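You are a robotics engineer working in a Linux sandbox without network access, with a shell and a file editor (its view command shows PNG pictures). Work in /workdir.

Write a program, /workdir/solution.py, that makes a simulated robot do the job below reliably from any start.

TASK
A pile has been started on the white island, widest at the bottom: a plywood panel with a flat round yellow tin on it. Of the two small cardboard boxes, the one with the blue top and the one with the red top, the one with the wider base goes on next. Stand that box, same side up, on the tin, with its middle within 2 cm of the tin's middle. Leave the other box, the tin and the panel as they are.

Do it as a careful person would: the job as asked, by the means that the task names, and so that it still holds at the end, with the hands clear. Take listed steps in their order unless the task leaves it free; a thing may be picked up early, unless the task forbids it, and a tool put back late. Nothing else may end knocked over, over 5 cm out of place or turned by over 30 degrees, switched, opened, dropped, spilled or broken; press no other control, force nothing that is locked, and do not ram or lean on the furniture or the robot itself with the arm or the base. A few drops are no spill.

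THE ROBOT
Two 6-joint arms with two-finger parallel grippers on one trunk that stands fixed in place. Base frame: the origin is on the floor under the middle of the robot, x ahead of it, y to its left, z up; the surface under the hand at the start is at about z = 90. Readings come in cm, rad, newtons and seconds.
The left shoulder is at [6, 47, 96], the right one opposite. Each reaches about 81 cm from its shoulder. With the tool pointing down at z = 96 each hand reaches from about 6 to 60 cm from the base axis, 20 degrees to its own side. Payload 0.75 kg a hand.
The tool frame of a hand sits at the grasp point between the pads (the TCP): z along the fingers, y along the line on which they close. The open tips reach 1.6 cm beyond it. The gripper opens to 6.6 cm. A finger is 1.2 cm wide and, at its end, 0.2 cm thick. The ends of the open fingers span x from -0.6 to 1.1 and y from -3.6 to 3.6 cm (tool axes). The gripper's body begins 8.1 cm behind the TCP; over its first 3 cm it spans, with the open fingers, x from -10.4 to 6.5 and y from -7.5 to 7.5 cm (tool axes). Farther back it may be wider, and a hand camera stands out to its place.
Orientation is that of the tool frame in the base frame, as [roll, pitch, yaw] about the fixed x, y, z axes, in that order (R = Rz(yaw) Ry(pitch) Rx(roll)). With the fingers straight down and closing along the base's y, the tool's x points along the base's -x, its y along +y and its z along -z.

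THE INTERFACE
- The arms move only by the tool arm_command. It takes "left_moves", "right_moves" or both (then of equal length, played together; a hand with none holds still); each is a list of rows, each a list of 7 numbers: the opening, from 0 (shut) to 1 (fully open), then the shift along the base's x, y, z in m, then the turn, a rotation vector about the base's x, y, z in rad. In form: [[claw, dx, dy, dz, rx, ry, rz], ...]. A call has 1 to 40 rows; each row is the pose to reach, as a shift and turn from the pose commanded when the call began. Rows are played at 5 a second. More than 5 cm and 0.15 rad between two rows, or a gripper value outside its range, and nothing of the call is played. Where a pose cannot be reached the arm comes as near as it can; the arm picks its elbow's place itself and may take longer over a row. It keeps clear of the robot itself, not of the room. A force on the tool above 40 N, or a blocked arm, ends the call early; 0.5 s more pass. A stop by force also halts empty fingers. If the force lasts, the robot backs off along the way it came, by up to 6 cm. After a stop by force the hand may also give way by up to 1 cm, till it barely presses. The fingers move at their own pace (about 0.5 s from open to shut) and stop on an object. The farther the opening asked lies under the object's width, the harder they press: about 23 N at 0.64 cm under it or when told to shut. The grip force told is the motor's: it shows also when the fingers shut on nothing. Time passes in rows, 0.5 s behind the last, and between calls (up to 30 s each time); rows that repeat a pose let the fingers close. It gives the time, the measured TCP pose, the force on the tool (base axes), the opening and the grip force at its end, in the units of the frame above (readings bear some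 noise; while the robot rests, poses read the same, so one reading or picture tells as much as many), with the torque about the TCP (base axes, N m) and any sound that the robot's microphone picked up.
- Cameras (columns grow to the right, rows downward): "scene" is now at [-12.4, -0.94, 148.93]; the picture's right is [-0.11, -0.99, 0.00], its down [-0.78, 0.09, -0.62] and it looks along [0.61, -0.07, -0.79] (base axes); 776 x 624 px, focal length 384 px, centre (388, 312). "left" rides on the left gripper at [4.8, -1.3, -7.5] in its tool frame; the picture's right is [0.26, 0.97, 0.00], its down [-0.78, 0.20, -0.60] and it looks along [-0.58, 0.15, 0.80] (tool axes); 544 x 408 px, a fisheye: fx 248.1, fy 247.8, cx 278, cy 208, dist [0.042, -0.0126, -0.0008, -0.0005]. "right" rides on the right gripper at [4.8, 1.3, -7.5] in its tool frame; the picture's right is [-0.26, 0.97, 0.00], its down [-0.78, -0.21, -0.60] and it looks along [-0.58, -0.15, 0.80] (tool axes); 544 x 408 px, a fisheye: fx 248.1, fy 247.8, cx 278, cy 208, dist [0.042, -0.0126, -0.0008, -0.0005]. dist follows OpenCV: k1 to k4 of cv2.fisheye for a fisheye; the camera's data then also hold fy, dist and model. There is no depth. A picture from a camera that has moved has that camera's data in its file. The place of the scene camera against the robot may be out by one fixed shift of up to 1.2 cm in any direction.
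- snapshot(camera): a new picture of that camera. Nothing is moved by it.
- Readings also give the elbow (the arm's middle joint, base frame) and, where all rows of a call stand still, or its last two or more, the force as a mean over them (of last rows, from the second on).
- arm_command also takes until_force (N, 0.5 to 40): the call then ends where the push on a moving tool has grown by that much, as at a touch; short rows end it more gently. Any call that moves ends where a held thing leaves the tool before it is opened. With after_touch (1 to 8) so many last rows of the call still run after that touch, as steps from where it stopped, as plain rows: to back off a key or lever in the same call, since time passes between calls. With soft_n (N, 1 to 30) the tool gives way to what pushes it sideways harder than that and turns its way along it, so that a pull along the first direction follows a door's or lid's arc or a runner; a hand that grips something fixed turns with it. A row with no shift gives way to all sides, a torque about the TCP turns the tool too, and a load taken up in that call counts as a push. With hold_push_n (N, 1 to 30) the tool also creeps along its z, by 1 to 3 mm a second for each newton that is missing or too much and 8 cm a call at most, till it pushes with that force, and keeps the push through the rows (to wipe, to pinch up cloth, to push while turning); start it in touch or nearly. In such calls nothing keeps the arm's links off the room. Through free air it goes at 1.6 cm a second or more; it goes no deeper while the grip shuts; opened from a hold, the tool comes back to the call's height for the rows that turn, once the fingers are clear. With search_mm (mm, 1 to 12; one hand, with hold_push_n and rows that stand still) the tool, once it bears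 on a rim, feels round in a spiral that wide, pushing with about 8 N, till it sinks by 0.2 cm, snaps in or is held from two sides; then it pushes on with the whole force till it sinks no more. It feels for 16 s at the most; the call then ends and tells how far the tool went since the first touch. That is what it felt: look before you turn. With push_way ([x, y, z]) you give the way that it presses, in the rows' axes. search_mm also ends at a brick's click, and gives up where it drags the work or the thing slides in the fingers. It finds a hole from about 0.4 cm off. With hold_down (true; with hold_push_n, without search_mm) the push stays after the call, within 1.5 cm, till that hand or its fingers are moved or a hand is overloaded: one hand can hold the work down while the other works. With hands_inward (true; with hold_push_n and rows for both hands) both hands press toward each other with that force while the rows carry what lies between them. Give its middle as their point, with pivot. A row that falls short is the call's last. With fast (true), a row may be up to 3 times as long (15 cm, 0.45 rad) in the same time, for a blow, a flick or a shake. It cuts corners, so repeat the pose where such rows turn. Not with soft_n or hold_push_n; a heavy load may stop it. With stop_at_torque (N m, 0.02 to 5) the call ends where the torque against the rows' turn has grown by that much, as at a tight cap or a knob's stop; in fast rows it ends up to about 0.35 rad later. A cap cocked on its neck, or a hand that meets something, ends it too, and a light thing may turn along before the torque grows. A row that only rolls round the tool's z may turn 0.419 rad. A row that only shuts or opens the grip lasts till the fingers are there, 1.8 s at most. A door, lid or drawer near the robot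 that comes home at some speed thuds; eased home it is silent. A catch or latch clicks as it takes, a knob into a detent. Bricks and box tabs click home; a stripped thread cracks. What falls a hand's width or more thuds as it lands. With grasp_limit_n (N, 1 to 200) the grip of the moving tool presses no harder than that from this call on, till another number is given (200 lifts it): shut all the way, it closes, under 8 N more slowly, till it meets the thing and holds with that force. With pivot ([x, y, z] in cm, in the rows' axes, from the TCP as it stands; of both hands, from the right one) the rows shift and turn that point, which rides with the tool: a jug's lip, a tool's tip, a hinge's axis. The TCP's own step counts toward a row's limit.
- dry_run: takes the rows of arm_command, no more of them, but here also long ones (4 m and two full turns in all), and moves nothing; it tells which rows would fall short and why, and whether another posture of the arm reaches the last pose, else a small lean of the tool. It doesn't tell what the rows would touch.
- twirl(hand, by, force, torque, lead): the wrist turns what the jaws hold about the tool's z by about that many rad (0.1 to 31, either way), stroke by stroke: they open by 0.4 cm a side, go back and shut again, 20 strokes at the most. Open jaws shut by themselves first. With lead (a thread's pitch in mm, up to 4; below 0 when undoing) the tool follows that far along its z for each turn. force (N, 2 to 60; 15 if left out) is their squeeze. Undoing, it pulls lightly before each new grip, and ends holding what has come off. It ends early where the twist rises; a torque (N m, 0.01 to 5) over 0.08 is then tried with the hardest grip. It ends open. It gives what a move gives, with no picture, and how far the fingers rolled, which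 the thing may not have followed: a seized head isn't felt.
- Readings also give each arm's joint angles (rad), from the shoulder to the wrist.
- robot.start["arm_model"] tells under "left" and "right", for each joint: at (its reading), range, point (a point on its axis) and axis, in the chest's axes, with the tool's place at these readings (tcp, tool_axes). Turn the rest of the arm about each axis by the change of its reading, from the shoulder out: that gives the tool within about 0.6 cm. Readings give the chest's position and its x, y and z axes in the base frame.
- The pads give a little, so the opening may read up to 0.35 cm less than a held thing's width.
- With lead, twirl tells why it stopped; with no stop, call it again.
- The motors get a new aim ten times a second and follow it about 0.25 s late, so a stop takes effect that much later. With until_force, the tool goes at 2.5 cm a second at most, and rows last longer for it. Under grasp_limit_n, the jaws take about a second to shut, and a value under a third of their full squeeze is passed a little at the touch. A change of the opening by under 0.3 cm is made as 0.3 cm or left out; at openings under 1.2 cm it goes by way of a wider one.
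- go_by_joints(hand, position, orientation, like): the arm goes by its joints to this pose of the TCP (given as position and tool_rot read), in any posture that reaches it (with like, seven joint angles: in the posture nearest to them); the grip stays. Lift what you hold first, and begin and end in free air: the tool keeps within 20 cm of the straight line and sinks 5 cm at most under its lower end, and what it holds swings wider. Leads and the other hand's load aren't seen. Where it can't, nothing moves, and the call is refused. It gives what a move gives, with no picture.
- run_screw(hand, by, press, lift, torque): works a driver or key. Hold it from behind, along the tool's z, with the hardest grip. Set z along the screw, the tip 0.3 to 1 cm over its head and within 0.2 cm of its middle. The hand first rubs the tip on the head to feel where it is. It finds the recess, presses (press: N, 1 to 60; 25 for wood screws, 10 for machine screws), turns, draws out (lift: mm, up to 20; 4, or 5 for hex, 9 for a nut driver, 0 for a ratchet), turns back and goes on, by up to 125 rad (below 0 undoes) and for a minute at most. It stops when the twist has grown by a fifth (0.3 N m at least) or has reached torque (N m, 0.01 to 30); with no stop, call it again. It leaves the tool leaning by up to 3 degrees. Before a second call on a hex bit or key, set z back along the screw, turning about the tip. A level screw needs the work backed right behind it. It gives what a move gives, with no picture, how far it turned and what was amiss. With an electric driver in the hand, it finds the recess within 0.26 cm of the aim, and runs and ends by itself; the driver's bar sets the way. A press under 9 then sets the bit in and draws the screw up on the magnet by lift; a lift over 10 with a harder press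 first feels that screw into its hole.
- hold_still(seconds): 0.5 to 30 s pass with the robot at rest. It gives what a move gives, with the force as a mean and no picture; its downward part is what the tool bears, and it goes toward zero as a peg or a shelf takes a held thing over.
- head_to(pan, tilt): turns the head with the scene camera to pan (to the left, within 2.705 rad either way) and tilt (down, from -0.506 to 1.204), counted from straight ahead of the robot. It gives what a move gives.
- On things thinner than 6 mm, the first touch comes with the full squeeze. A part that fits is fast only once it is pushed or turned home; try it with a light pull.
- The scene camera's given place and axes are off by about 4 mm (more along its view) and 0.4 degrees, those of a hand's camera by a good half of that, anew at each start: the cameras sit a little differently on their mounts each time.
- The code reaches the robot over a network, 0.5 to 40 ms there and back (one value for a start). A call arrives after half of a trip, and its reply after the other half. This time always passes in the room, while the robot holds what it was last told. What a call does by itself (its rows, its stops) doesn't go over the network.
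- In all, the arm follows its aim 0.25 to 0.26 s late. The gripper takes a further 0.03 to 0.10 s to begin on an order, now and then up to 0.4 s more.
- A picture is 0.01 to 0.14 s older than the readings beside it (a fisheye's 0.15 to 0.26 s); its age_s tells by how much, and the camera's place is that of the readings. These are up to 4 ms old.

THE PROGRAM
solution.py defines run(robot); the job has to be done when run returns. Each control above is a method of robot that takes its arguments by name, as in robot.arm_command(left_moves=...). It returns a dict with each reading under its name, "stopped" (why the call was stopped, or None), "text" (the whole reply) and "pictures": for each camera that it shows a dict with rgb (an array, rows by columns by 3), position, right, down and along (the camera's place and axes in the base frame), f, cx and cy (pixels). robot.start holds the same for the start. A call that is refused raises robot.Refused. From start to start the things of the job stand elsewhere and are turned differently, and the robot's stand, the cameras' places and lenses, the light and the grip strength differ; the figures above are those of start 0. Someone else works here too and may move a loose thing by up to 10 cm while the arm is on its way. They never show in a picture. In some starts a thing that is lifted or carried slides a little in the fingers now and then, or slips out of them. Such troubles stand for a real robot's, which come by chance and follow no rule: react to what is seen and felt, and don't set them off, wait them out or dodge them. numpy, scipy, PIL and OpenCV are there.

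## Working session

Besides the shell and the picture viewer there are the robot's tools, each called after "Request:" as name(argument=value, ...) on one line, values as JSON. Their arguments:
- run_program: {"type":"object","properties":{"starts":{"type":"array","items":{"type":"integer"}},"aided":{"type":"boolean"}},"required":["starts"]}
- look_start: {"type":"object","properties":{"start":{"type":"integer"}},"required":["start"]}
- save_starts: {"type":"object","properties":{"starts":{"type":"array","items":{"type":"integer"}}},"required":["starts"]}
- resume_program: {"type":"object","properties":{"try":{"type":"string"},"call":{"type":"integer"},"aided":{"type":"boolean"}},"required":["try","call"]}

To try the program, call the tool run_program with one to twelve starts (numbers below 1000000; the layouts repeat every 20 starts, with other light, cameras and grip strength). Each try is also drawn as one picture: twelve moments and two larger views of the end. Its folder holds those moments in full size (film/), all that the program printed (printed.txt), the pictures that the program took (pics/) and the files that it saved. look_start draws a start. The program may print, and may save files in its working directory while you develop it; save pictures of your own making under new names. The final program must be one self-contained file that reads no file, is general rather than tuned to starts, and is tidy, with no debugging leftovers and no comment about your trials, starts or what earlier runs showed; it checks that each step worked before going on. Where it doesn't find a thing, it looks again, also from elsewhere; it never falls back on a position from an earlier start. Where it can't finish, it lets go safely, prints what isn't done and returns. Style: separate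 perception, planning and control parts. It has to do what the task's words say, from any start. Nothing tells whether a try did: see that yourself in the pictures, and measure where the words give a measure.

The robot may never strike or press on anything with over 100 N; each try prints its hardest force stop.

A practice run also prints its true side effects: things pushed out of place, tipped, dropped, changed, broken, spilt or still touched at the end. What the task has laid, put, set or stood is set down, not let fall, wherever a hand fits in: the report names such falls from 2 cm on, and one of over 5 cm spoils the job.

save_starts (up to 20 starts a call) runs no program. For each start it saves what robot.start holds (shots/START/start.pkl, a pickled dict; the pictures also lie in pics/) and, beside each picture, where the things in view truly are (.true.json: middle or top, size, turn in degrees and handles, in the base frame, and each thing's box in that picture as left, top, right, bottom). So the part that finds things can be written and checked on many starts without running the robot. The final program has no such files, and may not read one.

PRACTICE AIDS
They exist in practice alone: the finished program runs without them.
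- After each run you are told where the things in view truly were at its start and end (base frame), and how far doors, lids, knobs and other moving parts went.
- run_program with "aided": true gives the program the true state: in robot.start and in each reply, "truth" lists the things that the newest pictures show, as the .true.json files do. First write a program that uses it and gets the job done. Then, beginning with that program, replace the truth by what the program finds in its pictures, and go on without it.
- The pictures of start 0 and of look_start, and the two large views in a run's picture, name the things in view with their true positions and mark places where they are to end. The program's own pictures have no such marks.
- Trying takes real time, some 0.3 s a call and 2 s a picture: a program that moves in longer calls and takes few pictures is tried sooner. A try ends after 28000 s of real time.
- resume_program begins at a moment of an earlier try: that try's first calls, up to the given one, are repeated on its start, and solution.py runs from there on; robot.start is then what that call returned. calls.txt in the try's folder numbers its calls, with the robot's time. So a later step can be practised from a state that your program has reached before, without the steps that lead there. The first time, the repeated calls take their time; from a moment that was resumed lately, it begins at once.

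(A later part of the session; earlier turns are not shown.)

Request:
run_program(starts=[1,2,3,5,8,14], aided=true)

```text
start 1: the program ran to its end; ended at 45 s after 46 calls; force stops 0; side effects: none; picture: runs/004_start1/film.png
truly, at the start (base frame, cm): 16 mm screw box middle [17.9, -22.4, 92.5], turned -45.0 degrees; wax tin middle [28.3, 4.9, 92.2], turned -135.0 degrees; plywood back middle [28.3, 4.9, 90.6], turned -43.0 degrees; moisture meter switch middle [36.7, 18.3, 94.1], turned to 0.0 degrees (shut 0.0, open 90.0); moisture meter middle [39.4, 15.8, 91.4], turned -132.0 degrees; plywood cleat middle [41.4, -7.4, 90.9], turned -138.0 degrees; staple gun lever middle [49.4, -24.6, 103.0], turned to -0.0 degrees (shut 0.0, open 22.0); cover cap box middle [9.2, -3.5, 94.2], turned -135.0 degrees; staple gun middle [48.4, -23.7, 95.5], turned -132.0 degrees; clamp carton middle [54.6, 28.2, 95.5], turned -60.0 degrees
truly, at the end (base frame, cm): 16 mm screw box middle [27.7, 4.9, 95.6], turned -72.0 degrees; wax tin middle [28.3, 5.0, 92.2], turned -135.0 degrees; moisture meter switch middle [36.7, 18.3, 94.1], turned to 0.0 degrees (shut 0.0, open 90.0); staple gun lever middle [49.4, -24.6, 103.0], turned to -0.0 degrees (shut 0.0, open 22.0); moisture meter middle [39.4, 15.8, 91.4], turned -132.0 degrees; staple gun middle [48.4, -23.7, 95.5], turned -132.0 degrees; plywood back middle [28.3, 5.0, 90.6], turned -43.0 degrees; cover cap box middle [9.2, -3.5, 94.2], turned -135.0 degrees; clamp carton middle [54.6, 28.2, 95.5], turned -60.0 degrees; plywood cleat middle [41.4, -7.4, 90.9], turned -138.0 degrees
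truly, parts that move: moisture meter switch turns from 0 (shut) to 90 (open) degrees: 0 at the start, 0 to 0 on the way, 0 at the end; staple gun lever turns from 0 (shut) to 22 (open) degrees: -0 at the start, -0 to -0 on the way, -0 at the end
44] F [-8.4, -10.8, -3.5] w 5.92 11.7 t 25.6 
   #    truth [22.6, -9.6, 96.8] -54.0 2 [94.2, 99.4]
   # hold [ 0.01  0.01 -0.  ] [-0.19  0.06 -0.05]
   #    truth [22.6, -9.6, 96.8] -54.0 2 [94.2, 99.4]
   # move right 3 to [24.82 -6.68 99.32] err [ 0.23  0.16 -0.02] F [-8.5, -11.6, -4.3] w 5.92 12.1 t 27.2 
   #    truth [24.2, -5.4, 97.8] -58.0 2 [95.1, 100.4]
   # hold [-0.01  0.01  0.02] [-0.62  0.07 -0.06]
   #    truth [24.2, -5.4, 97.8] -58.0 2 [95.1, 100.4]
   # move right 7 to [28.89  4.5  99.35] err [ 0.13 -0.08 -0.42] F [-11.0, -18.5, -5.6] w 5.92 12.0 t 29.4 
   #    truth [28.3, 5.9, 97.6] -71.0 3 [94.9, 100.4]
   # hold [-0.03 -0.    0.01] [ 0.19 -0.63 -0.07]
   #    truth [28.3, 5.9, 97.6] -71.0 3 [94.9, 100.4]
   #    truth [28.3, 5.9, 97.6] -71.0 3 [94.9, 100.4]
   # miss arm [28.93  5.04 99.77] scene [29.33  6.23 99.77] tin [28.81  5.09 93.2 ]
   # move right 3 to [28.51  3.28 98.93] err [-0.02  0.39 -1.81] F [13.4, 20.1, -1.3] w 5.92 11.8 t 30.9 
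   # move right 3 to [28.51  3.28 98.93] err [-0.14  0.13 -0.24] F [13.3, 20.0, -1.6] w 5.92 11.8 t 32.0 
   # move right 2 to [28.37  3.41 97.99] err [0.06 0.08 0.6 ] F [11.4, 16.8, -0.8] w 5.92 12.2 t 33.0 
   # move right 2 to [28.43  3.49 97.89] err [-0.08 -0.16  0.01] F [10.6, 17.1, -1.4] w 5.92 11.6 t 33.9 
   # move right 11 to [28.35  3.33 94.66] err [-0.01  0.07  2.47] F [5.8, 8.0, 4.7] w 5.92 11.6 t 36.1 stopped in row 8 (right hand): the force on the tool changed by as much as was asked; the commanded pose now lies on the row's line, as far along as the tool got
   #    truth [27.6, 4.9, 95.8] -72.0 4 [93.1, 98.6]
   # hold [-0.08 -0.   -0.  ] [ 0.02 -2.19  0.13]
   # touched True gap -0.22
   #    truth [27.6, 4.9, 95.8] -72.0 4 [93.1, 98.6]
   # miss arm [28.23  4.08 97.98] scene [28.18  5.08 98.2 ] tin [28.81  5.09 93.2 ]
   # move right 5 to [28.34  3.4  97.13] err [ 0.02 -0.02 -0.09] F [6.2, 9.0, 2.4] w 6.6 0.1 t 38.1 
   # move right 5 to [ 28.36   3.38 102.04] err [ 0.11  0.12 -1.71] F [1.1, 1.9, -9.0] w 6.6 0.1 t 39.7 
   # move right 3 to [ 28.36   3.38 102.04] err [0.07 0.05 0.01] F [1.2, 4.8, -7.4] w 6.6 0.0 t 40.8 
   # move right 15 to [ 20. -35. 117.] err [0.23 0.32 2.77] F [6.5, 6.4, 8.9] w 6.6 0.0 t 44.3 
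   #    truth [27.7, 4.9, 95.6] -72.0 0 [93.1, 98.1]
   # again [9.28 6.44 2.  ] True False False
   # survey [28.15  5.05 98.2 ] yaw 108 [8.51 6.02 5.  ] other [ 9.7  -3.41 98.5 ] tin [28.81  5.09 93.2 ] True
Done: the box stands on the tin, 0.7 cm from its middle.

start 2: the program ran to its end; ended at 49 s after 46 calls; force stops 0; side effects: none; picture: runs/004_start2/film.png
truly, at the start (base frame, cm): 16 mm screw box middle [18.8, -10.3, 92.5], turned -45.0 degrees; wax tin middle [24.7, 15.6, 92.2], turned -135.0 degrees; moisture meter switch middle [33.1, 28.9, 94.1], turned to 0.0 degrees (shut 0.0, open 90.0); plywood back middle [24.7, 15.6, 90.6], turned -43.0 degrees; staple gun lever middle [45.9, -13.9, 103.0], turned to -0.0 degrees (shut 0.0, open 22.0); moisture meter middle [35.9, 26.4, 91.4], turned -132.0 degrees; staple gun middle [44.9, -13.0, 95.5], turned -132.0 degrees; plywood cleat middle [37.8, 3.2, 90.9], turned -138.0 degrees; cover cap box middle [5.7, 7.1, 94.2], turned -135.0 degrees; clamp carton middle [51.1, 38.8, 95.5], turned -60.0 degrees; cordless drill middle [72.1, 7.0, 99.6], turned 41.0 degrees
truly, at the end (base frame, cm): 16 mm screw box middle [24.2, 15.2, 95.6], turned -92.0 degrees; wax tin middle [24.7, 15.6, 92.2], turned -135.0 degrees; moisture meter switch middle [33.1, 28.9, 94.1], turned to 0.0 degrees (shut 0.0, open 90.0); moisture meter middle [35.9, 26.4, 91.4], turned -132.0 degrees; plywood back middle [24.7, 15.6, 90.6], turned -43.0 degrees; staple gun lever middle [45.9, -13.9, 103.0], turned to -0.0 degrees (shut 0.0, open 22.0); clamp carton middle [51.1, 38.8, 95.5], turned -60.0 degrees; cover cap box middle [5.7, 7.1, 94.2], turned -135.0 degrees; staple gun middle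 [44.9, -13.0, 95.5], turned -132.0 degrees; plywood cleat middle [37.8, 3.2, 90.9], turned -138.0 degrees
truly, parts that move: moisture meter switch turns from 0 (shut) to 90 (open) degrees: 0 at the start, 0 to 0 on the way, 0 at the end; staple gun lever turns from 0 (shut) to 22 (open) degrees: -0 at the start, -0 to -0 on the way, -0 at the end
truth [21.6, 2.4, 98.3] -69.0 0 [95.7, 100.8]
   # hold [-0.    0.    0.02] [-0.55 -0.07 -0.09]
   #    truth [21.6, 2.4, 98.3] -69.0 0 [95.7, 100.8]
   # move right 9 to [24.5  14.81 98.14] err [ 0.37  0.17 -0.6 ] F [-8.8, -23.9, -7.7] w 5.93 13.0 t 28.6 
   #    truth [25.1, 16.1, 97.0] -92.0 3 [94.3, 99.8]
   # hold [-0.02 -0.01  0.  ] [ 0.73 -0.22  0.09]
   # move right 2 to [24.49 14.8  98.15] err [-0.04  0.33 -0.58] F [3.5, 11.2, 0.5] w 5.93 12.7 t 29.7 
   # move right 2 to [24.49 14.8  98.15] err [-0.22  0.13 -1.23] F [7.4, 22.7, -1.1] w 5.93 12.7 t 30.6 
   # move right 3 to [24.49 14.8  98.15] err [-0.06  0.01 -1.07] F [3.0, 11.4, -7.7] w 5.93 12.6 t 31.8 
   # move right 3 to [24.49 14.8  98.15] err [ 0.    0.   -0.11] F [2.1, 8.5, -8.1] w 5.93 12.8 t 32.9 
   #    truth [24.7, 15.9, 97.6] -92.0 4 [94.9, 100.3]
   #    truth [24.7, 15.9, 97.6] -92.0 4 [94.9, 100.3]
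   # miss arm [25.   15.33 99.89] scene [25.43 15.86 99.89] tin [25.   15.33 93.2 ]
   # move right 2 to [24.05 14.26 98.04] err [0.32 0.02 0.58] F [10.7, 25.7, -1.1] w 5.93 13.0 t 34.2 
   # move right 2 to [24.05 14.26 98.04] err [ 0.1  -0.09  0.2 ] F [9.1, 23.0, -1.8] w 5.93 12.8 t 35.1 
   # move right 2 to [24.15 14.17 97.54] err [-0.11 -0.04  0.05] F [9.5, 25.0, -1.2] w 5.93 13.1 t 36.1 
   # move right 14 to [24.04 14.13 93.45] err [-0.12  0.03  2.77] F [1.0, 4.2, 0.5] w 5.93 12.8 t 39.3 stopped in row 14 (right hand): the force on the tool changed by as much as was asked; the commanded pose now lies on the row's line, as far along as the tool got
   #    truth [24.3, 15.3, 95.8] -92.0 3 [93.1, 98.5]
   # hold [-0.06 -0.   -0.  ] [ 0.15 -2.01  0.31]
   # touched True gap 0.10
   #    truth [24.3, 15.3, 95.8] -92.0 3 [93.1, 98.5]
   # miss arm [24.4  14.68 98.1 ] scene [25.05 15.18 98.  ] tin [25.   15.33 93.2 ]
   # move right 5 to [23.92 14.16 96.22] err [ 0.05 -0.11 -0.18] F [4.5, 12.2, 2.5] w 6.6 0.1 t 41.1 
   # move right 5 to [ 23.97  14.05 101.04] err [-0.06  0.05 -1.73] F [-0.5, 0.2, -7.5] w 6.6 0.0 t 42.6 
   # move right 3 to [ 23.97  14.05 101.04] err [-0.02  0.14  0.11] F [1.5, 3.6, -6.0] w 6.6 0.0 t 43.8 
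   # move right 18 to [ 20. -35. 117.] err [0.35 0.46 3.2 ] F [5.6, 5.6, 8.1] w 6.6 0.0 t 47.9 
   #    truth [24.2, 15.2, 95.6] -92.0 0 [93.1, 98.1]
   # again [ 7.49  5.22 12.9 ] True False False
   # survey [24.62 15.1  98.  ] yaw 88 [8.52 5.98 4.8 ] other [ 5.85  6.85 98.1 ] tin [25.   15.33 93.2 ] True
Done: the box stands on the tin, 0.4 cm from its middle.

start 3: the program ran to its end; ended at 50 s after 53 calls; force stops 0; side effects: none; picture: runs/004_start3/film.png
truly, at the start (base frame, cm): 16 mm screw box middle [6.9, -12.1, 92.5], turned -45.0 degrees; wax tin middle [28.3, 12.0, 92.2], turned -135.0 degrees; staple gun lever middle [49.4, -17.5, 103.0], turned to -0.0 degrees (shut 0.0, open 22.0); staple gun middle [48.4, -16.6, 95.5], turned -132.0 degrees; plywood back middle [28.3, 12.0, 90.6], turned -43.0 degrees; moisture meter switch middle [36.7, 25.3, 94.1], turned to 0.0 degrees (shut 0.0, open 90.0); plywood cleat middle [41.4, -0.4, 90.9], turned -138.0 degrees; cover cap box middle [9.2, 3.5, 94.2], turned -135.0 degrees; moisture meter middle [39.4, 22.8, 91.4], turned -132.0 degrees; clamp carton middle [54.6, 35.3, 95.5], turned -60.0 degrees
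truly, at the end (base frame, cm): 16 mm screw box middle [28.4, 12.1, 95.6], turned -90.0 degrees; wax tin middle [28.3, 12.0, 92.2], turned -135.0 degrees; moisture meter switch middle [36.7, 25.3, 94.1], turned to 0.0 degrees (shut 0.0, open 90.0); moisture meter middle [39.4, 22.8, 91.4], turned -132.0 degrees; plywood back middle [28.3, 12.0, 90.6], turned -43.0 degrees; staple gun lever middle [49.4, -17.5, 103.0], turned to -0.0 degrees (shut 0.0, open 22.0); cover cap box middle [9.2, 3.5, 94.2], turned -135.0 degrees; clamp carton middle [54.6, 35.3, 95.5], turned -60.0 degrees; staple gun middle [48.4, -16.6, 95.5], turned -132.0 degrees
truly, parts that move: staple gun lever turns from 0 (shut) to 22 (open) degrees: -0 at the start, -0 to -0 on the way, -0 at the end; moisture meter switch turns from 0 (shut) to 90 (open) degrees: 0 at the start, 0 to 0 on the way, 0 at the end
[23.7, 0.7, 97.3] -79.0 2 [94.7, 100.0]
   # move right 7 to [28.19 10.98 97.72] err [ 0.24 -0.02 -0.72] F [-10.9, -23.9, -7.8] w 5.92 12.3 t 31.5 
   #    truth [29.0, 11.2, 96.5] -90.0 3 [93.7, 99.3]
   # hold [-0.03 -0.    0.01] [ 0.26 -0.57 -0.01]
   # move right 2 to [28.18 10.98 97.73] err [ 0.05  0.1  -0.6 ] F [-1.0, -2.6, -3.1] w 5.92 12.7 t 32.4 
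   # move right 2 to [28.18 10.98 97.73] err [-0.17  0.22 -0.52] F [7.5, 15.6, 1.0] w 5.92 12.5 t 33.4 
   # move right 2 to [28.18 10.98 97.73] err [-0.06  0.09 -0.77] F [11.4, 24.5, 0.1] w 5.92 12.8 t 34.3 
   # move right 2 to [28.18 10.98 97.73] err [-0.03  0.01 -0.38] F [9.1, 20.4, -3.3] w 5.92 12.3 t 35.2 
   #    truth [28.7, 11.3, 96.9] -90.0 3 [94.1, 99.7]
   #    truth [28.7, 11.3, 96.9] -90.0 3 [94.1, 99.7]
   # miss arm [28.14 11.58 99.92] scene [28.4  10.74 99.92] tin [28.16 11.55 93.2 ]
   # move right 2 to [27.91 11.8  97.35] err [ 0.09 -0.21  1.31] F [-5.5, -13.7, -9.6] w 5.92 12.7 t 36.4 
   # move right 3 to [27.91 11.8  97.35] err [ 0.   -0.05  1.  ] F [-10.6, -21.7, -5.7] w 5.92 12.9 t 37.5 
   # move right 3 to [27.91 11.8  97.35] err [ 0.02 -0.01  0.22] F [-5.8, -15.1, -3.6] w 5.92 12.8 t 38.6 
   # move right 2 to [27.93 11.79 96.87] err [0.04 0.13 0.56] F [1.9, 3.4, 4.0] w 5.92 13.0 t 39.5 
   # move right 2 to [27.97 11.92 96.73] err [ 0.    0.03 -0.11] F [2.1, 2.9, 3.5] w 5.92 13.0 t 40.5 
   # move right 12 to [27.97 11.95 93.03] err [-0.12 -0.08  3.19] F [-10.0, -20.5, -7.3] w 5.92 12.6 t 41.8 stopped in row 4 (right hand): the force on the tool changed by as much as was asked; the commanded pose now lies on the row's line, as far along as the tool got
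   #    truth [28.5, 12.1, 95.8] -90.0 2 [93.1, 98.4]
   # hold [ 0.05 -0.02 -0.02] [0.7  0.9  0.37]
   # touched True gap 0.51
   #    truth [28.5, 12.1, 95.8] -90.0 2 [93.1, 98.4]
   # miss arm [27.8  12.4  98.81] scene [28.48 11.7  98.3 ] tin [28.16 11.55 93.2 ]
   # move right 5 to [27.85 11.87 96.22] err [0.02 0.03 0.16] F [-7.9, -17.7, -5.3] w 6.6 0.0 t 43.5 
   # move right 5 to [ 27.87  11.9  101.38] err [ 0.01  0.18 -0.37] F [-8.2, -17.4, -7.0] w 6.6 0.0 t 45.0 
   # move right 17 to [ 20. -35. 117.] err [0.37 0.57 1.64] F [6.4, 6.5, 7.9] w 6.6 0.0 t 49.0 
   #    truth [28.4, 12.1, 95.6] -90.0 0 [93.1, 98.1]
   # again [ 7.73  5.3  11.3 ] True False True
   # survey [28.19 11.63 98.3 ] yaw 90 [8.38 5.98 5.1 ] other [ 9.26  3.15 98.4 ] tin [28.06 11.56 93.2 ] True
Done: the box stands on the tin, 0.1 cm from its middle.

start 5: the program ran to its end; ended at 61 s after 57 calls; force stops 0; side effects: none; picture: runs/004_start5/film.png
truly, at the start (base frame, cm): 16 mm screw box middle [13.9, -10.2, 92.5], turned -45.0 degrees; wax tin middle [31.8, 8.5, 92.2], turned -135.0 degrees; plywood back middle [31.8, 8.5, 90.6], turned -43.0 degrees; staple gun lever middle [52.9, -21.0, 103.0], turned to -0.0 degrees (shut 0.0, open 22.0); cover cap box middle [12.7, 0.0, 94.2], turned -135.0 degrees; moisture meter switch middle [40.2, 21.8, 94.1], turned to 0.0 degrees (shut 0.0, open 90.0); staple gun middle [51.9, -20.1, 95.5], turned -132.0 degrees; moisture meter middle [43.0, 19.3, 91.4], turned -132.0 degrees; plywood cleat middle [44.9, -3.9, 90.9], turned -138.0 degrees; clamp carton middle [58.1, 31.8, 95.5], turned -60.0 degrees
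truly, at the end (base frame, cm): 16 mm screw box middle [31.7, 8.3, 95.6], turned -87.0 degrees; wax tin middle [31.8, 8.5, 92.2], turned -135.0 degrees; moisture meter switch middle [40.2, 21.8, 94.1], turned to 0.0 degrees (shut 0.0, open 90.0); moisture meter middle [43.0, 19.3, 91.4], turned -132.0 degrees; staple gun lever middle [52.9, -21.0, 103.0], turned to -0.0 degrees (shut 0.0, open 22.0); plywood back middle [31.8, 8.5, 90.6], turned -43.0 degrees; staple gun middle [51.9, -20.1, 95.5], turned -132.0 degrees; cover cap box middle [12.7, 0.0, 94.2], turned -135.0 degrees; clamp carton middle [58.1, 31.8, 95.5], turned -60.0 degrees
truly, parts that move: staple gun lever turns from 0 (shut) to 22 (open) degrees: -0 at the start, -0 to -0 on the way, -0 at the end; moisture meter switch turns from 0 (shut) to 90 (open) degrees: 0 at the start, 0 to 0 on the way, 0 at the end
0.    0.  ] [ 0.31 -0.26  0.08]
   #    truth [19.5, -13.2, 97.1] -60.0 2 [94.5, 99.8]
   # move right 8 to [26.89 -2.82 99.27] err [ 0.18 -0.04 -0.37] F [-8.3, -13.0, -4.9] w 5.92 11.5 t 41.0 
   #    truth [26.7, -1.8, 97.4] -75.0 1 [94.9, 100.0]
   # hold [0.01 0.   0.01] [-0.34 -0.07 -0.07]
   #    truth [26.7, -1.8, 97.4] -75.0 1 [94.9, 100.0]
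   # move right 7 to [31.62  8.16 99.27] err [-0.04  0.13 -0.37] F [-12.7, -21.0, -6.5] w 5.92 11.7 t 43.1 
   #    truth [31.4, 9.5, 97.5] -87.0 2 [94.8, 100.2]
   # hold [-0.02  0.    0.01] [ 0.11 -0.29 -0.04]
   #    truth [31.4, 9.5, 97.5] -87.0 2 [94.8, 100.2]
   #    truth [31.4, 9.5, 97.5] -87.0 2 [94.8, 100.2]
   # miss arm [32.26  9.51 99.82] scene [32.11 10.53 99.82] tin [32.3   9.36 93.2 ]
   # move right 3 to [31.77  7.12 98.9 ] err [ 0.14  0.4  -1.31] F [10.4, 17.8, 0.4] w 5.92 12.1 t 44.7 
   # move right 3 to [31.77  7.12 98.9 ] err [ 0.16  0.07 -0.81] F [13.6, 22.0, -2.9] w 5.92 11.9 t 45.8 
   # move right 2 to [31.77  7.12 98.9 ] err [ 0.11 -0.07 -0.03] F [12.5, 18.3, -2.3] w 5.92 11.7 t 46.8 
   # move right 2 to [31.88  7.05 98.17] err [0.06 0.01 0.46] F [14.0, 20.0, -0.7] w 5.92 11.7 t 47.7 
   # move right 2 to [31.94  7.06 97.93] err [-0.04 -0.04  0.21] F [12.6, 17.7, 0.9] w 5.92 11.2 t 48.7 
   # move right 12 to [31.9   7.02 94.58] err [-0.03  0.03  2.48] F [-1.1, -1.7, -2.5] w 5.92 11.6 t 51.4 stopped in row 11 (right hand): the force on the tool changed by as much as was asked; the commanded pose now lies on the row's line, as far along as the tool got
   #    truth [31.6, 8.3, 95.8] -87.0 2 [93.1, 98.4]
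   # hold [-0.13  0.02 -0.02] [-0.25 -3.5  -0.17]
   # touched True gap -0.15
   #    truth [31.6, 8.3, 95.8] -87.0 2 [93.1, 98.4]
   # miss arm [32.57  8.35 98.05] scene [32.12  9.13 98.2 ] tin [32.3   9.36 93.2 ]
   # move right 5 to [31.87  7.05 97.06] err [-0.06 -0.11 -0.07] F [2.7, 3.7, -0.2] w 6.59 0.1 t 53.2 
   # move right 5 to [ 31.81   6.94 101.99] err [-0.06 -0.01 -1.92] F [-1.4, -2.0, -9.0] w 6.59 0.1 t 54.8 
   # move right 3 to [ 31.81   6.94 101.99] err [0.11 0.19 0.04] F [-1.0, -0.9, -7.8] w 6.59 0.1 t 55.9 
   # move right 16 to [ 20. -35. 117.] err [0.41 0.3  2.88] F [7.2, 7.2, 10.4] w 6.59 0.0 t 59.6 
   #    truth [31.7, 8.3, 95.6] -87.0 0 [93.1, 98.1]
   # again [ 7.45  5.14 12.9 ] True False False
   # survey [32.12  9.1  98.2 ] yaw 93 [8.4  5.99 5.  ] other [13.32  0.74 98.1 ] tin [32.3   9.36 93.2 ] True
Done: the box stands on the tin, 0.3 cm from its middle.

start 8: the program ran to its end; ended at 85 s after 80 calls; force stops 0; side effects: none; picture: runs/004_start8/film.png
truly, at the start (base frame, cm): 16 mm screw box middle [24.7, -6.8, 92.5], turned -45.0 degrees; wax tin middle [24.7, 15.6, 92.2], turned -135.0 degrees; staple gun lever middle [45.9, -14.0, 103.0], turned to -0.0 degrees (shut 0.0, open 22.0); moisture meter switch middle [33.1, 28.9, 94.1], turned to 0.0 degrees (shut 0.0, open 90.0); plywood cleat middle [37.8, 3.2, 90.9], turned -138.0 degrees; staple gun middle [44.9, -13.1, 95.5], turned -132.0 degrees; plywood back middle [24.7, 15.6, 90.6], turned -43.0 degrees; moisture meter middle [35.9, 26.4, 91.4], turned -132.0 degrees; cover cap box middle [5.7, 7.1, 94.2], turned -135.0 degrees; clamp carton middle [51.1, 38.8, 95.5], turned -60.0 degrees; cordless drill middle [72.1, 7.0, 99.6], turned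 41.0 degrees; drill trigger middle [72.8, 6.2, 101.8], slid to -0.0 (shut 0.0, open 1.2)
truly, at the end (base frame, cm): 16 mm screw box middle [23.8, 15.1, 95.6], turned -91.0 degrees; wax tin middle [24.7, 15.6, 92.2], turned -135.0 degrees; moisture meter switch middle [33.1, 28.9, 94.1], turned to 0.0 degrees (shut 0.0, open 90.0); moisture meter middle [35.9, 26.4, 91.4], turned -132.0 degrees; plywood back middle [24.7, 15.6, 90.6], turned -43.0 degrees; staple gun lever middle [45.9, -14.0, 103.0], turned to -0.0 degrees (shut 0.0, open 22.0); clamp carton middle [51.1, 38.8, 95.5], turned -60.0 degrees; cover cap box middle [5.7, 7.1, 94.2], turned -135.0 degrees; staple gun middle [44.9, -13.1, 95.5], turned -132.0 degrees; plywood cleat middle [37.8, 3.2, 90.9], turned -138.0 degrees
truly, parts that move: staple gun lever turns from 0 (shut) to 22 (open) degrees: -0 at the start, -0 to -0 on the way, -0 at the end; moisture meter switch turns from 0 (shut) to 90 (open) degrees: 0 at the start, 0 to 0 on the way, 0 at the end; drill trigger slides from 0 (shut) to 12 (open) mm: -0 at the start, -0 to -0 on the way, -0 at the end
[ 0.18 -0.52  0.5 ]
   # move right 2 to [ 25.27  15.12 100.41] err [-0.17  0.25 -0.79] F [-1.0, -0.5, -4.0] w 5.93 12.0 t 61.1 
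   # move right 2 to [ 25.27  15.12 100.41] err [-0.12  0.22 -0.79] F [5.6, 15.3, -1.7] w 5.93 11.4 t 62.0 
   # move right 2 to [ 25.27  15.12 100.41] err [ 0.09  0.04 -1.12] F [9.8, 24.1, -1.4] w 5.93 11.7 t 62.9 
   # move right 3 to [ 25.27  15.12 100.41] err [ 0.01 -0.05 -0.43] F [1.2, 0.3, -11.6] w 5.93 12.0 t 64.0 
   #    truth [25.3, 16.2, 97.9] -91.0 2 [95.3, 100.5]
   #    truth [25.3, 16.3, 97.9] -91.0 2 [95.3, 100.5]
   # miss arm [25.46 15.04 99.77] scene [26.64 16.16 99.77] tin [25.45 15.09 93.2 ]
   # move right 3 to [24.09 14.   99.98] err [0.39 0.01 0.92] F [11.3, 26.4, 0.0] w 5.93 11.3 t 65.4 
   # move right 2 to [24.09 14.   99.98] err [-0.01 -0.07  0.19] F [9.9, 23.9, -1.1] w 5.93 11.6 t 66.4 
   # move right 2 to [24.08 13.93 99.47] err [-0.08 -0.09 -0.01] F [8.2, 22.8, -0.9] w 5.93 11.1 t 67.3 
   # move right 13 to [24.   13.84 95.71] err [-0.16  0.    2.04] F [5.2, 13.1, 3.3] w 5.93 11.4 t 70.4 
   #    truth [23.8, 15.0, 95.7] -91.0 2 [93.1, 98.3]
   # hold [-0.09 -0.   -0.01] [ 0.16 -3.09  0.09]
   # touched False gap -0.65
   # move right 2 to [23.84 13.84 97.05] err [ 0.01 -0.03  0.67] F [8.5, 19.0, 6.3] w 5.93 12.3 t 71.5 
   # move right 2 to [23.85 13.81 97.02] err [0.03 0.04 0.68] F [3.9, 8.1, 9.1] w 5.93 11.8 t 72.4 
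   # move right 2 to [23.88 13.85 97.  ] err [0.06 0.07 0.52] F [5.3, 12.3, 10.7] w 5.96 12.5 t 73.3 
   # move right 22 to [23.94 13.92 91.  ] err [0.07 0.06 6.42] F [-1.8, -3.7, -1.1] w 5.96 12.0 t 75.2 stopped in row 7 (right hand): the force on the tool changed by as much as was asked; the commanded pose now lies on the row's line, as far along as the tool got
   # move right 5 to [24.01 13.98 97.42] err [ 0.   -0.01 -0.02] F [1.0, 1.7, 0.4] w 6.6 0.0 t 76.7 
Setback: the box met nothing at the height of the tin.
   # move right 5 to [ 24.01  13.97 102.4 ] err [ 0.07  0.05 -2.02] F [0.0, -0.9, -9.2] w 6.6 0.0 t 78.2 
   # move right 4 to [ 24.01  13.97 102.4 ] err [0.15 0.23 0.02] F [-0.7, -0.5, -9.0] w 6.6 0.0 t 79.6 
   # move right 18 to [ 20. -35. 117.] err [0.03 0.39 3.36] F [4.9, 7.4, 9.9] w 6.6 0.0 t 83.7 
   #    truth [23.8, 15.1, 95.6] -91.0 0 [93.1, 98.1]
   # again [ 7.64  5.36 12.9 ] True False False
   # survey [24.52 14.64 98.2 ] yaw 89 [8.57 6.13 5.  ] other [ 6.11  6.59 98.2 ] tin [25.45 15.09 93.2 ] True
Done: the box stands on the tin, 1.0 cm from its middle.

start 14: the program ran to its end; ended at 84 s after 91 calls; force stops 0; side effects: none; picture: runs/004_start14/film.png
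truly, at the start (base frame, cm): 16 mm screw box middle [27.5, -17.6, 92.5], turned -45.0 degrees; wax tin middle [24.7, 8.5, 92.2], turned -135.0 degrees; staple gun lever middle [45.9, -21.0, 103.0], turned to -0.0 degrees (shut 0.0, open 22.0); staple gun middle [44.9, -20.1, 95.5], turned -132.0 degrees; plywood back middle [24.7, 8.5, 90.6], turned -43.0 degrees; moisture meter switch middle [33.1, 21.8, 94.1], turned to 0.0 degrees (shut 0.0, open 90.0); plywood cleat middle [37.8, -3.9, 90.9], turned -138.0 degrees; moisture meter middle [35.9, 19.3, 91.4], turned -132.0 degrees; cover cap box middle [5.7, 0.0, 94.2], turned -135.0 degrees; clamp carton middle [51.1, 31.8, 95.5], turned -60.0 degrees; oak rail middle [64.0, -39.2, 90.9], turned -47.0 degrees; cordless drill middle [72.1, 0.0, 99.6], turned 41.0 degrees
truly, at the end (base frame, cm): 16 mm screw box middle [25.5, 7.4, 95.6], turned 34.0 degrees; wax tin middle [24.8, 8.5, 92.2], turned -135.0 degrees; plywood back middle [24.7, 8.5, 90.6], turned -43.0 degrees; cover cap box middle [5.7, 0.0, 94.2], turned -135.0 degrees; plywood cleat middle [37.8, -3.9, 90.9], turned -138.0 degrees; moisture meter switch middle [33.1, 21.8, 94.1], turned to 0.0 degrees (shut 0.0, open 90.0); staple gun lever middle [45.9, -21.0, 103.0], turned to -0.0 degrees (shut 0.0, open 22.0); staple gun middle [44.9, -20.1, 95.5], turned -132.0 degrees; moisture meter middle [35.9, 19.3, 91.4], turned -132.0 degrees; clamp carton middle [51.1, 31.8, 95.5], turned -60.0 degrees
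truly, parts that move: staple gun lever turns from 0 (shut) to 22 (open) degrees: -0 at the start, -0 to -0 on the way, -0 at the end; moisture meter switch turns from 0 (shut) to 90 (open) degrees: 0 at the start, 0 to 0 on the way, 0 at the end
9]
   # hold [-0.01 -0.    0.01] [-0.07 -0.47 -0.05]
   #    truth [27.6, -4.6, 98.2] 32.0 5 [95.4, 101.0]
   # move right 9 to [22.93  9.22 99.57] err [-0.01  0.35 -0.49] F [-3.3, -26.8, -9.1] w 5.9 13.1 t 65.0 
   #    truth [23.9, 9.3, 97.0] 34.0 3 [94.3, 99.7]
   # hold [ 0.   -0.    0.02] [-0.22  0.12  0.25]
   # move right 2 to [22.94  9.21 99.59] err [-0.07  0.26 -0.57] F [1.4, 5.5, -2.0] w 5.9 13.0 t 66.0 
   # move right 2 to [22.94  9.21 99.59] err [-0.05  0.04 -1.1 ] F [3.7, 19.5, -1.3] w 5.9 12.7 t 66.9 
   # move right 3 to [22.94  9.21 99.59] err [-0.03  0.06 -0.55] F [3.9, 29.8, 1.0] w 5.9 13.2 t 68.0 
   # move right 2 to [22.94  9.21 99.59] err [-0.02  0.02 -0.18] F [1.8, 15.0, -6.3] w 5.9 12.7 t 69.0 
   #    truth [23.9, 9.0, 97.3] 34.0 3 [94.7, 100.0]
   #    truth [23.9, 9.0, 97.4] 34.0 3 [94.7, 100.1]
   # miss arm [23.8   8.84 99.92] scene [22.51 10.34 99.92] tin [23.82  8.82 93.2 ]
   # move right 4 to [24.23  7.71 99.41] err [0.12 0.04 0.57] F [5.4, 30.4, 3.0] w 5.9 13.3 t 70.5 
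   # move right 2 to [24.35  7.75 99.28] err [ 0.12 -0.06 -0.07] F [5.3, 27.7, 1.3] w 5.9 12.6 t 71.4 
   # move right 15 to [24.47  7.69 94.89] err [ 0.02 -0.13  2.96] F [0.3, 3.5, 0.5] w 5.9 13.5 t 74.6 stopped in row 13 (right hand): the force on the tool changed by as much as was asked; the commanded pose now lies on the row's line, as far along as the tool got
   #    truth [25.5, 7.4, 95.8] 34.0 4 [93.1, 98.5]
   # hold [-0.02 -0.   -0.  ] [ 0.35 -0.79 -0.1 ]
   # touched True gap 0.26
   #    truth [25.5, 7.4, 95.8] 34.0 4 [93.1, 98.5]
   # miss arm [25.38  7.16 98.36] scene [24.09  8.64 98.1 ] tin [23.82  8.82 93.2 ]
   # move right 5 to [24.49  7.56 97.85] err [-0.04 -0.02 -0.04] F [2.3, 9.7, 2.0] w 6.6 0.0 t 76.5 
   # move right 5 to [ 24.45   7.54 102.81] err [ 0.   -0.06 -0.81] F [-2.3, -10.6, -7.8] w 6.6 0.1 t 78.1 
Setback: row 4 steps farther than a row can; nothing moved.
   # move right 5 to [ 24.45   7.48 107.  ] err [ 0.   -0.11  1.4 ] F [-5.4, -26.4, -12.7] w 6.6 0.0 t 79.7 
   # move right 3 to [ 24.45   7.48 107.  ] err [0.13 0.01 0.2 ] F [-2.2, -14.5, -5.2] w 6.6 0.1 t 80.8 
   # move right 19 to [ 20. -35. 117.] err [ 2.89 31.8  -4.99] F [6.4, 19.2, 10.2] w 6.6 0.2 t 82.5 
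   #    truth [25.5, 7.4, 95.6] 34.0 0 [93.1, 98.1]
   # again [8.89 6.21 5.2 ] True False True
   # survey [24.63  7.75 98.1 ] yaw 35 [8.38 5.97 4.9 ] other [ 4.9   0.16 98.2 ] tin [23.9   8.71 93.2 ] True
Done: the box stands on the tin, 1.2 cm from its middle.
```

```bash
cd /workdir && ls && wc -l dev/*.py && cat dev/p0_head.py dev/p1_perc.py
```

```text
dev
pics
runs
shots
solution.py
start0
   23 dev/col.py
   13 dev/crop.py
   23 dev/fing.py
   61 dev/fingfit.py
   34 dev/kin.py
  102 dev/p0_head.py
  252 dev/p1_perc.py
  122 dev/p2_perc.py
  223 dev/p3_plan.py
  423 dev/p4_ctl.py
   12 dev/t1.py
   24 dev/t2.py
   14 dev/t3.py
    9 dev/t4.py
    8 dev/tail.py
 1343 total
"""Stand the small box with the wider base on the yellow tin.

The scene camera finds both boxes, the tin and whatever stands in the way. The
hand takes the box across its short side, leaning so that its own camera looks
straight down on the box and steers the fingers round it. Lengths are in cm.
"""
from dataclasses import dataclass, replace

import cv2
import numpy as np
from scipy import ndimage
from scipy.optimize import least_squares
from scipy.spatial.transform import Rotation

TABLE_Z = 90.0
PILE_HEIGHT = 3.2        # panel and tin; touch decides where the box is let go
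BOARD_HEIGHT = 2.0       # upper bound for wooden boards that lie flat
WORK_X = (-10.0, 62.0)
WORK_Y = (-45.0, 40.0)
MAP_STEP = 0.5
UP = np.array([0.0, 0.0, 1.0])


class Setback(Exception):
    """A step did not work; the job goes on from a fresh look."""


def rotation(vector):
    return Rotation.from_rotvec(vector).as_matrix()


def rotation_vector(matrix):
    return Rotation.from_matrix(matrix).as_rotvec()


def yawed(angle):
    return rotation(angle * UP)


def apart(a, b):
    """Distance as seen from above."""
    return np.linalg.norm((a - b)[..., :2], axis=-1)


@dataclass
class Pose:
    """A frame: its origin, and its axes as the columns of a matrix."""
    at: np.ndarray
    axes: np.ndarray

    @property
    def yaw(self):
        return np.arctan2(self.axes[1, 0], self.axes[0, 0])

    @property
    def tilt(self):
        return np.arccos(np.clip(self.axes[2, 2], -1, 1))

    def __mul__(self, other):
        return Pose(self.place(other.at), self.axes @ other.axes)

    def place(self, points):
        return self.at + np.asarray(points) @ self.axes.T

    def inverse(self):
        return Pose(-self.axes.T @ self.at, self.axes.T)

    def shifted(self, shift):
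        return Pose(self.at + shift, self.axes)

    def toward(self, other, share):
        turn = rotation_vector(other.axes @ self.axes.T)
        return Pose(self.at + share * (other.at - self.at), rotation(share * turn) @ self.axes)


def level_pose(x, y, z, yaw):
    return Pose(np.array([x, y, z], float), yawed(yaw))


@dataclass
class Box:
    colour: str
    pose: Pose           # middle of the top face, x along the long side
    length: float
    width: float
    height: float

    @property
    def top(self):
        return self.pose.at

    @property
    def base_area(self):
        return self.length * self.width


@dataclass
class Tin:
    top: np.ndarray      # middle of the lid
    radius: float


# ---------------------------------------------------------------- perception

COLOUR_FRINGE = 0.9      # pixels by which a coloured face looks too wide

# Edges of the open finger on the tool's +y side, as its camera sees them:
# start, end, number of points.
FINGER_EDGES = (((-2.15, 3.80, -3.90), (-0.20, 3.27, 1.66), 14),
                ((-0.20, 3.27, 1.66), (0.76, 3.27, 1.66), 6),
                ((0.76, 3.55, 1.66), (1.28, 4.55, -0.81), 10))


class View:
    """A picture with its camera model and white-balanced colour maps."""

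    def __init__(self, picture, white=None):
        axes = np.column_stack([picture[k] for k in ("right", "down", "along")])
        self.pose = Pose(np.array(picture["position"], float), rotation(rotation_vector(axes)))
        self.focal = np.array([picture["f"], picture.get("fy", picture["f"])], float)
        self.centre = np.array([picture["cx"], picture["cy"]], float)
        self.dist = np.array(picture["dist"], float) if picture.get("model") == "fisheye" else None
        rgb = cv2.GaussianBlur(np.asarray(picture["rgb"], np.float32), (0, 0), 0.8) + 4.0
        if white is None:
            pale = rgb.min(axis=2)
            low, high = np.percentile(pale, [85, 97])
            white = np.median(rgb[(pale >= low) & (pale <= high)], axis=0)
        self.white = white
        self.r, self.g, self.b = np.moveaxis(rgb / white, 2, 0)
        self.light = np.maximum(np.maximum(self.r, self.g), self.b)
        self.redness = np.log(self.r / self.g)
        self.yellowness = np.log(self.g / self.b)

    def project(self, points):
        local = (points - self.pose.at) @ self.pose.axes
        if self.dist is None:
            return local[..., :2] / np.maximum(local[..., 2:], 1e-6) * self.focal + self.centre
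        radius = np.linalg.norm(local[..., :2], axis=-1, keepdims=True) + 1e-9
        angle = np.arctan2(radius, local[..., 2:])
        bent = angle * np.polyval([*self.dist[::-1], 1.0], angle ** 2)
        return local[..., :2] / radius * bent * self.focal + self.centre

    def rays(self, pixels):
        flat = (np.asarray(pixels, float) - self.centre) / self.focal
        if self.dist is None:
            return np.column_stack([flat, np.ones(len(flat))]) @ self.pose.axes.T
        bent = np.linalg.norm(flat, axis=1, keepdims=True) + 1e-9
        angle = bent
        for _ in range(8):
            angle = bent / np.polyval([*self.dist[::-1], 1.0], angle ** 2)
        return np.hstack([flat / bent * np.sin(angle), np.cos(angle)]) @ self.pose.axes.T

    def on_level(self, pixels, z):
        rays = self.rays(pixels)
        return self.pose.at + rays * (z - self.pose.at[2]) / np.minimum(rays[:, 2:], -1e-3)

    def read(self, image, points):
        return sample(image, self.project(points))

    def colour_mask(self, colour):
        if colour == "blue":
            return (self.redness + self.yellowness < -0.4) & (self.yellowness < -0.17) & (self.light > 0.15)
        return (self.redness > 0.42) & (abs(self.yellowness - 0.08) < 0.2) & (self.light > 0.15)

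    def colour_strength(self, colour):
        """Linear in the pixel values, so that blur does not shift its edges."""
        if colour == "blue":
            return np.maximum(self.b - self.r, 0)
        return np.maximum(self.r + self.b - 2 * self.g, 0)


def sample(image, pixels):
    return ndimage.map_coordinates(np.asarray(image, np.float32), [pixels[..., 1], pixels[..., 0]],
                                   order=1, mode="nearest")


def level_grid(step, z):
    x, y = np.meshgrid(np.arange(*WORK_X, step), np.arange(*WORK_Y, step), indexing="ij")
    return np.dstack([x, y, np.full_like(x, z)])


def edge_samples(corners, count):
    """Points along the sides of a polygon, and the sides' directions there."""
    sides = np.roll(corners, -1, axis=0) - corners
    shares = np.linspace(0.1, 0.9, count)[:, None]
    points = corners[:, None] + shares * sides[:, None]
    return points.reshape(-1, 3), np.repeat(sides, count, axis=0)


def rectangle(length, width):
    """Corners, anticlockwise seen from above."""
    return np.array([[1, 1, 0], [-1, 1, 0], [-1, -1, 0], [1, -1, 0]]) * [length / 2, width / 2, 0]


def outline_in(view, points, tangents):
    """Pixels and outward normals of an outline that runs anticlockwise in the picture."""
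    pixels = view.project(points)
    along = view.project(points + 1e-3 * tangents) - pixels
    along /= np.linalg.norm(along, axis=-1, keepdims=True)
    return pixels, np.stack([-along[..., 1], along[..., 0]], axis=-1)


def fit_outline(view, image, outline, guess, spread, reaches, contrast):
    """Fits outline(values) to the places where the image falls from inside to outside.

    Returns the values and, for each point of the outline, whether it met an edge.
    """
    guess = np.asarray(guess, float)
    values = guess
    for reach in reaches:
        pixels, normals = outline_in(view, *outline(values))
        steps = np.arange(-reach, reach + 0.01, 0.25)
        line = pixels[:, None] + steps[:, None] * normals[:, None]
        fall = sample(image, line - normals[:, None]) - sample(image, line + normals[:, None])
        fall = ndimage.gaussian_filter1d(fall, 2.0, axis=1, mode="nearest")
        best = fall.argmax(axis=1)
        edges = pixels + steps[best, None] * normals
        seen = (fall.max(axis=1) > contrast) & (best > 0) & (best < len(steps) - 1)

        def misfit(trial):
            gaps = ((view.project(outline(trial)[0]) - edges) * normals).sum(axis=1)
            return np.concatenate([gaps * seen, 0.5 * (trial - guess) / spread])

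        fit = least_squares(misfit, values, loss="cauchy", f_scale=max(0.5, reach / 5), x_scale=spread)
        values = fit.x
    return values, seen & (abs(fit.fun[:len(seen)]) < 1.2)


def patches(mask, least):
    """Outlines of the mask's patches of at least that many pixels, largest first."""
    clean = cv2.morphologyEx(mask.astype(np.uint8), cv2.MORPH_OPEN, np.ones((2, 2), np.uint8))
    contours, _ = cv2.findContours(clean, cv2.RETR_EXTERNAL, cv2.CHAIN_APPROX_NONE)
    contours = sorted(contours, key=cv2.contourArea, reverse=True)
    return [c[:, 0].astype(float) for c in contours if cv2.contourArea(c) >= least]


def enclosing_rectangle(points):
    """Middle, direction of the long side, length and width round points in a plane."""
    middle, (a, b), degrees = cv2.minAreaRect(points[:, :2].astype(np.float32))
    return np.array(middle), np.radians(degrees + (90 if b > a else 0)), max(a, b), min(a, b)


def without_stripes(points, width):
    """The outline of a flat shape with its parts narrower than this width cut off."""
    cell = 0.1
    corner = points[:, :2].min(axis=0) - 1
    cells = np.round((points[:, :2] - corner) / cell).astype(np.int32)
    shape = cv2.fillPoly(np.zeros(cells.max(axis=0)[::-1] + 10, np.uint8), [cells], 1)
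    disc = cv2.getStructuringElement(cv2.MORPH_ELLIPSE, (int(width / cell) | 1,) * 2)
    cores = patches(cv2.morphologyEx(shape, cv2.MORPH_OPEN, disc), 1)
    return cores[0] * cell + corner if cores else points


def fit_level_top(view, colour, patch, z):
    """The rectangle at height z that outlines a coloured patch, and the share of it seen.

    The patch may take in a stripe of the same colour on a side of the box.
    """
    strength = view.colour_strength(colour)
    flat = view.on_level(patch, z)

    def outline(v):
        return edge_samples(level_pose(v[0], v[1], z, v[2]).place(rectangle(v[3], v[4])), 14)

    fits = []
    for points in (flat, without_stripes(flat, 2.5), without_stripes(flat, 3.6)):
        middle, yaw, length, width = enclosing_rectangle(points)
        for turn, trim in ((0, 0), (0.2, 0.6), (-0.2, 0.6)):
            v, met = fit_outline(view, strength, outline, [*middle, yaw + turn, length - trim, width - trim],
                                 np.array([2, 2, 0.5, 2, 2]), (6, 4, 3, 2), 0.04)
            fits.append((met.mean(), v))
    share, (x, y, yaw, length, width) = max(fits, key=lambda fit: fit[0])
    if width > length:
        yaw, length, width = yaw + np.pi / 2, width, length
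    pose = level_pose(x, y, z, yaw)
    fringe = COLOUR_FRINGE * np.linalg.norm(pose.at - view.pose.at) / view.focal[0]
    return Box(colour, pose, length - fringe, width - fringe, z - TABLE_Z), share


def moved_along_sight(view, box, z):
    """The box whose top looks the same from this view but lies at height z."""
    scale = (z - view.pose.at[2]) / (box.top[2] - view.pose.at[2])
    return replace(box, pose=box.pose.shifted((scale - 1) * (box.top - view.pose.at)),
                   length=box.length * scale, width=box.width * scale)


def stand_on_table(view, box):
    """Finds the height of a box from where its bare cardboard sides end."""
    cardboard = np.clip(view.redness + view.yellowness, 0, 0.45) * (view.redness < 0.42)
    heights = np.arange(2.0, 13.0, 0.1)
    scores = []
    for height in heights:
        trial = moved_along_sight(view, box, TABLE_Z + height)
        points, sides = edge_samples(trial.pose.place(rectangle(trial.length, trial.width)), 10)
        outward = np.cross(sides, UP)
        sight = view.pose.at - points
        facing = (outward * sight).sum(axis=1) / np.linalg.norm(outward, axis=1) / np.linalg.norm(sight, axis=1)
        foot = points - height * UP
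        pixels, normals = outline_in(view, foot, sides)
        inside, outside = pixels - 1.5 * normals, pixels + 1.5 * normals
        step = sample(cardboard, inside) - sample(cardboard, outside)
        solid = view.read(cardboard, (foot + points) / 2) > 0.2
        scores.append((step * solid * (facing > 0.08)).sum())
    height = heights[np.argmax(ndimage.gaussian_filter1d(scores, 2))]
    return replace(moved_along_sight(view, box, TABLE_Z + height), height=height)


def find_box(view, colour):
    """The small box with a top of this colour, taken to stand on the table, or None."""
    found = []
    for patch in patches(view.colour_mask(colour), 120):
        middle, _, length, width = enclosing_rectangle(view.on_level(patch, TABLE_Z + 6))
        if not (WORK_X[0] < middle[0] < WORK_X[1] and WORK_Y[0] < middle[1] < WORK_Y[1]):
            continue
        if 3 < width < 11 and 4 < length < 15:
            box, share = fit_level_top(view, colour, patch, TABLE_Z + 6)
            if share > 0.6 and box.width > 2.5:
                found.append((share, box))
    return stand_on_table(view, max(found, key=lambda f: f[0])[1]) if found else None


def fit_lid(view, guess, radius_spread):
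    """Fits a circle to the edge of the tin's yellow lid; also gives the share of it seen."""
    angles = np.linspace(0, 2 * np.pi, 60, endpoint=False)
    spokes = np.column_stack([np.cos(angles), np.sin(angles), 0 * angles])

    def outline(v):
        return [v[0], v[1], guess.top[2]] + v[2] * spokes, np.cross(UP, spokes)

    v, met = fit_outline(view, np.clip(view.yellowness, 0.1, 0.8), outline, [*guess.top[:2], guess.radius],
                         np.array([1, 1, radius_spread]), (4, 2.5, 2), 0.07)
    return Tin(np.array([v[0], v[1], guess.top[2]]), v[2]), met.mean()


def find_tin(view):
    """The yellow disc with a grey rim that lies on wood, or None."""
    step = 0.3
    grid = level_grid(step, TABLE_Z + PILE_HEIGHT)
    yellow = np.clip(view.read(view.yellowness, grid), 0, 0.65)
    best = (-np.inf, None)
    for radius in np.arange(3.0, 6.1, 0.3):
        def around(distance, angle):
            return np.roll(yellow, (-round(distance * np.cos(angle) / step),
                                    -round(distance * np.sin(angle) / step)), axis=(0, 1))
        angles = np.linspace(0, 2 * np.pi, 20, endpoint=False)
        score = np.mean([np.minimum(np.minimum(around(radius - 0.6, a), around(radius / 2, a))
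                                    - around(radius + 0.3, a), 0.25) for a in angles], axis=0)
        cell = np.unravel_index(score.argmax(), score.shape)
        if score[cell] > best[0]:
            best = (score[cell], Tin(grid[cell], radius))
    tin, share = fit_lid(view, best[1], 0.5)
    return tin if best[0] > 0.15 and share > 0.7 else None
```

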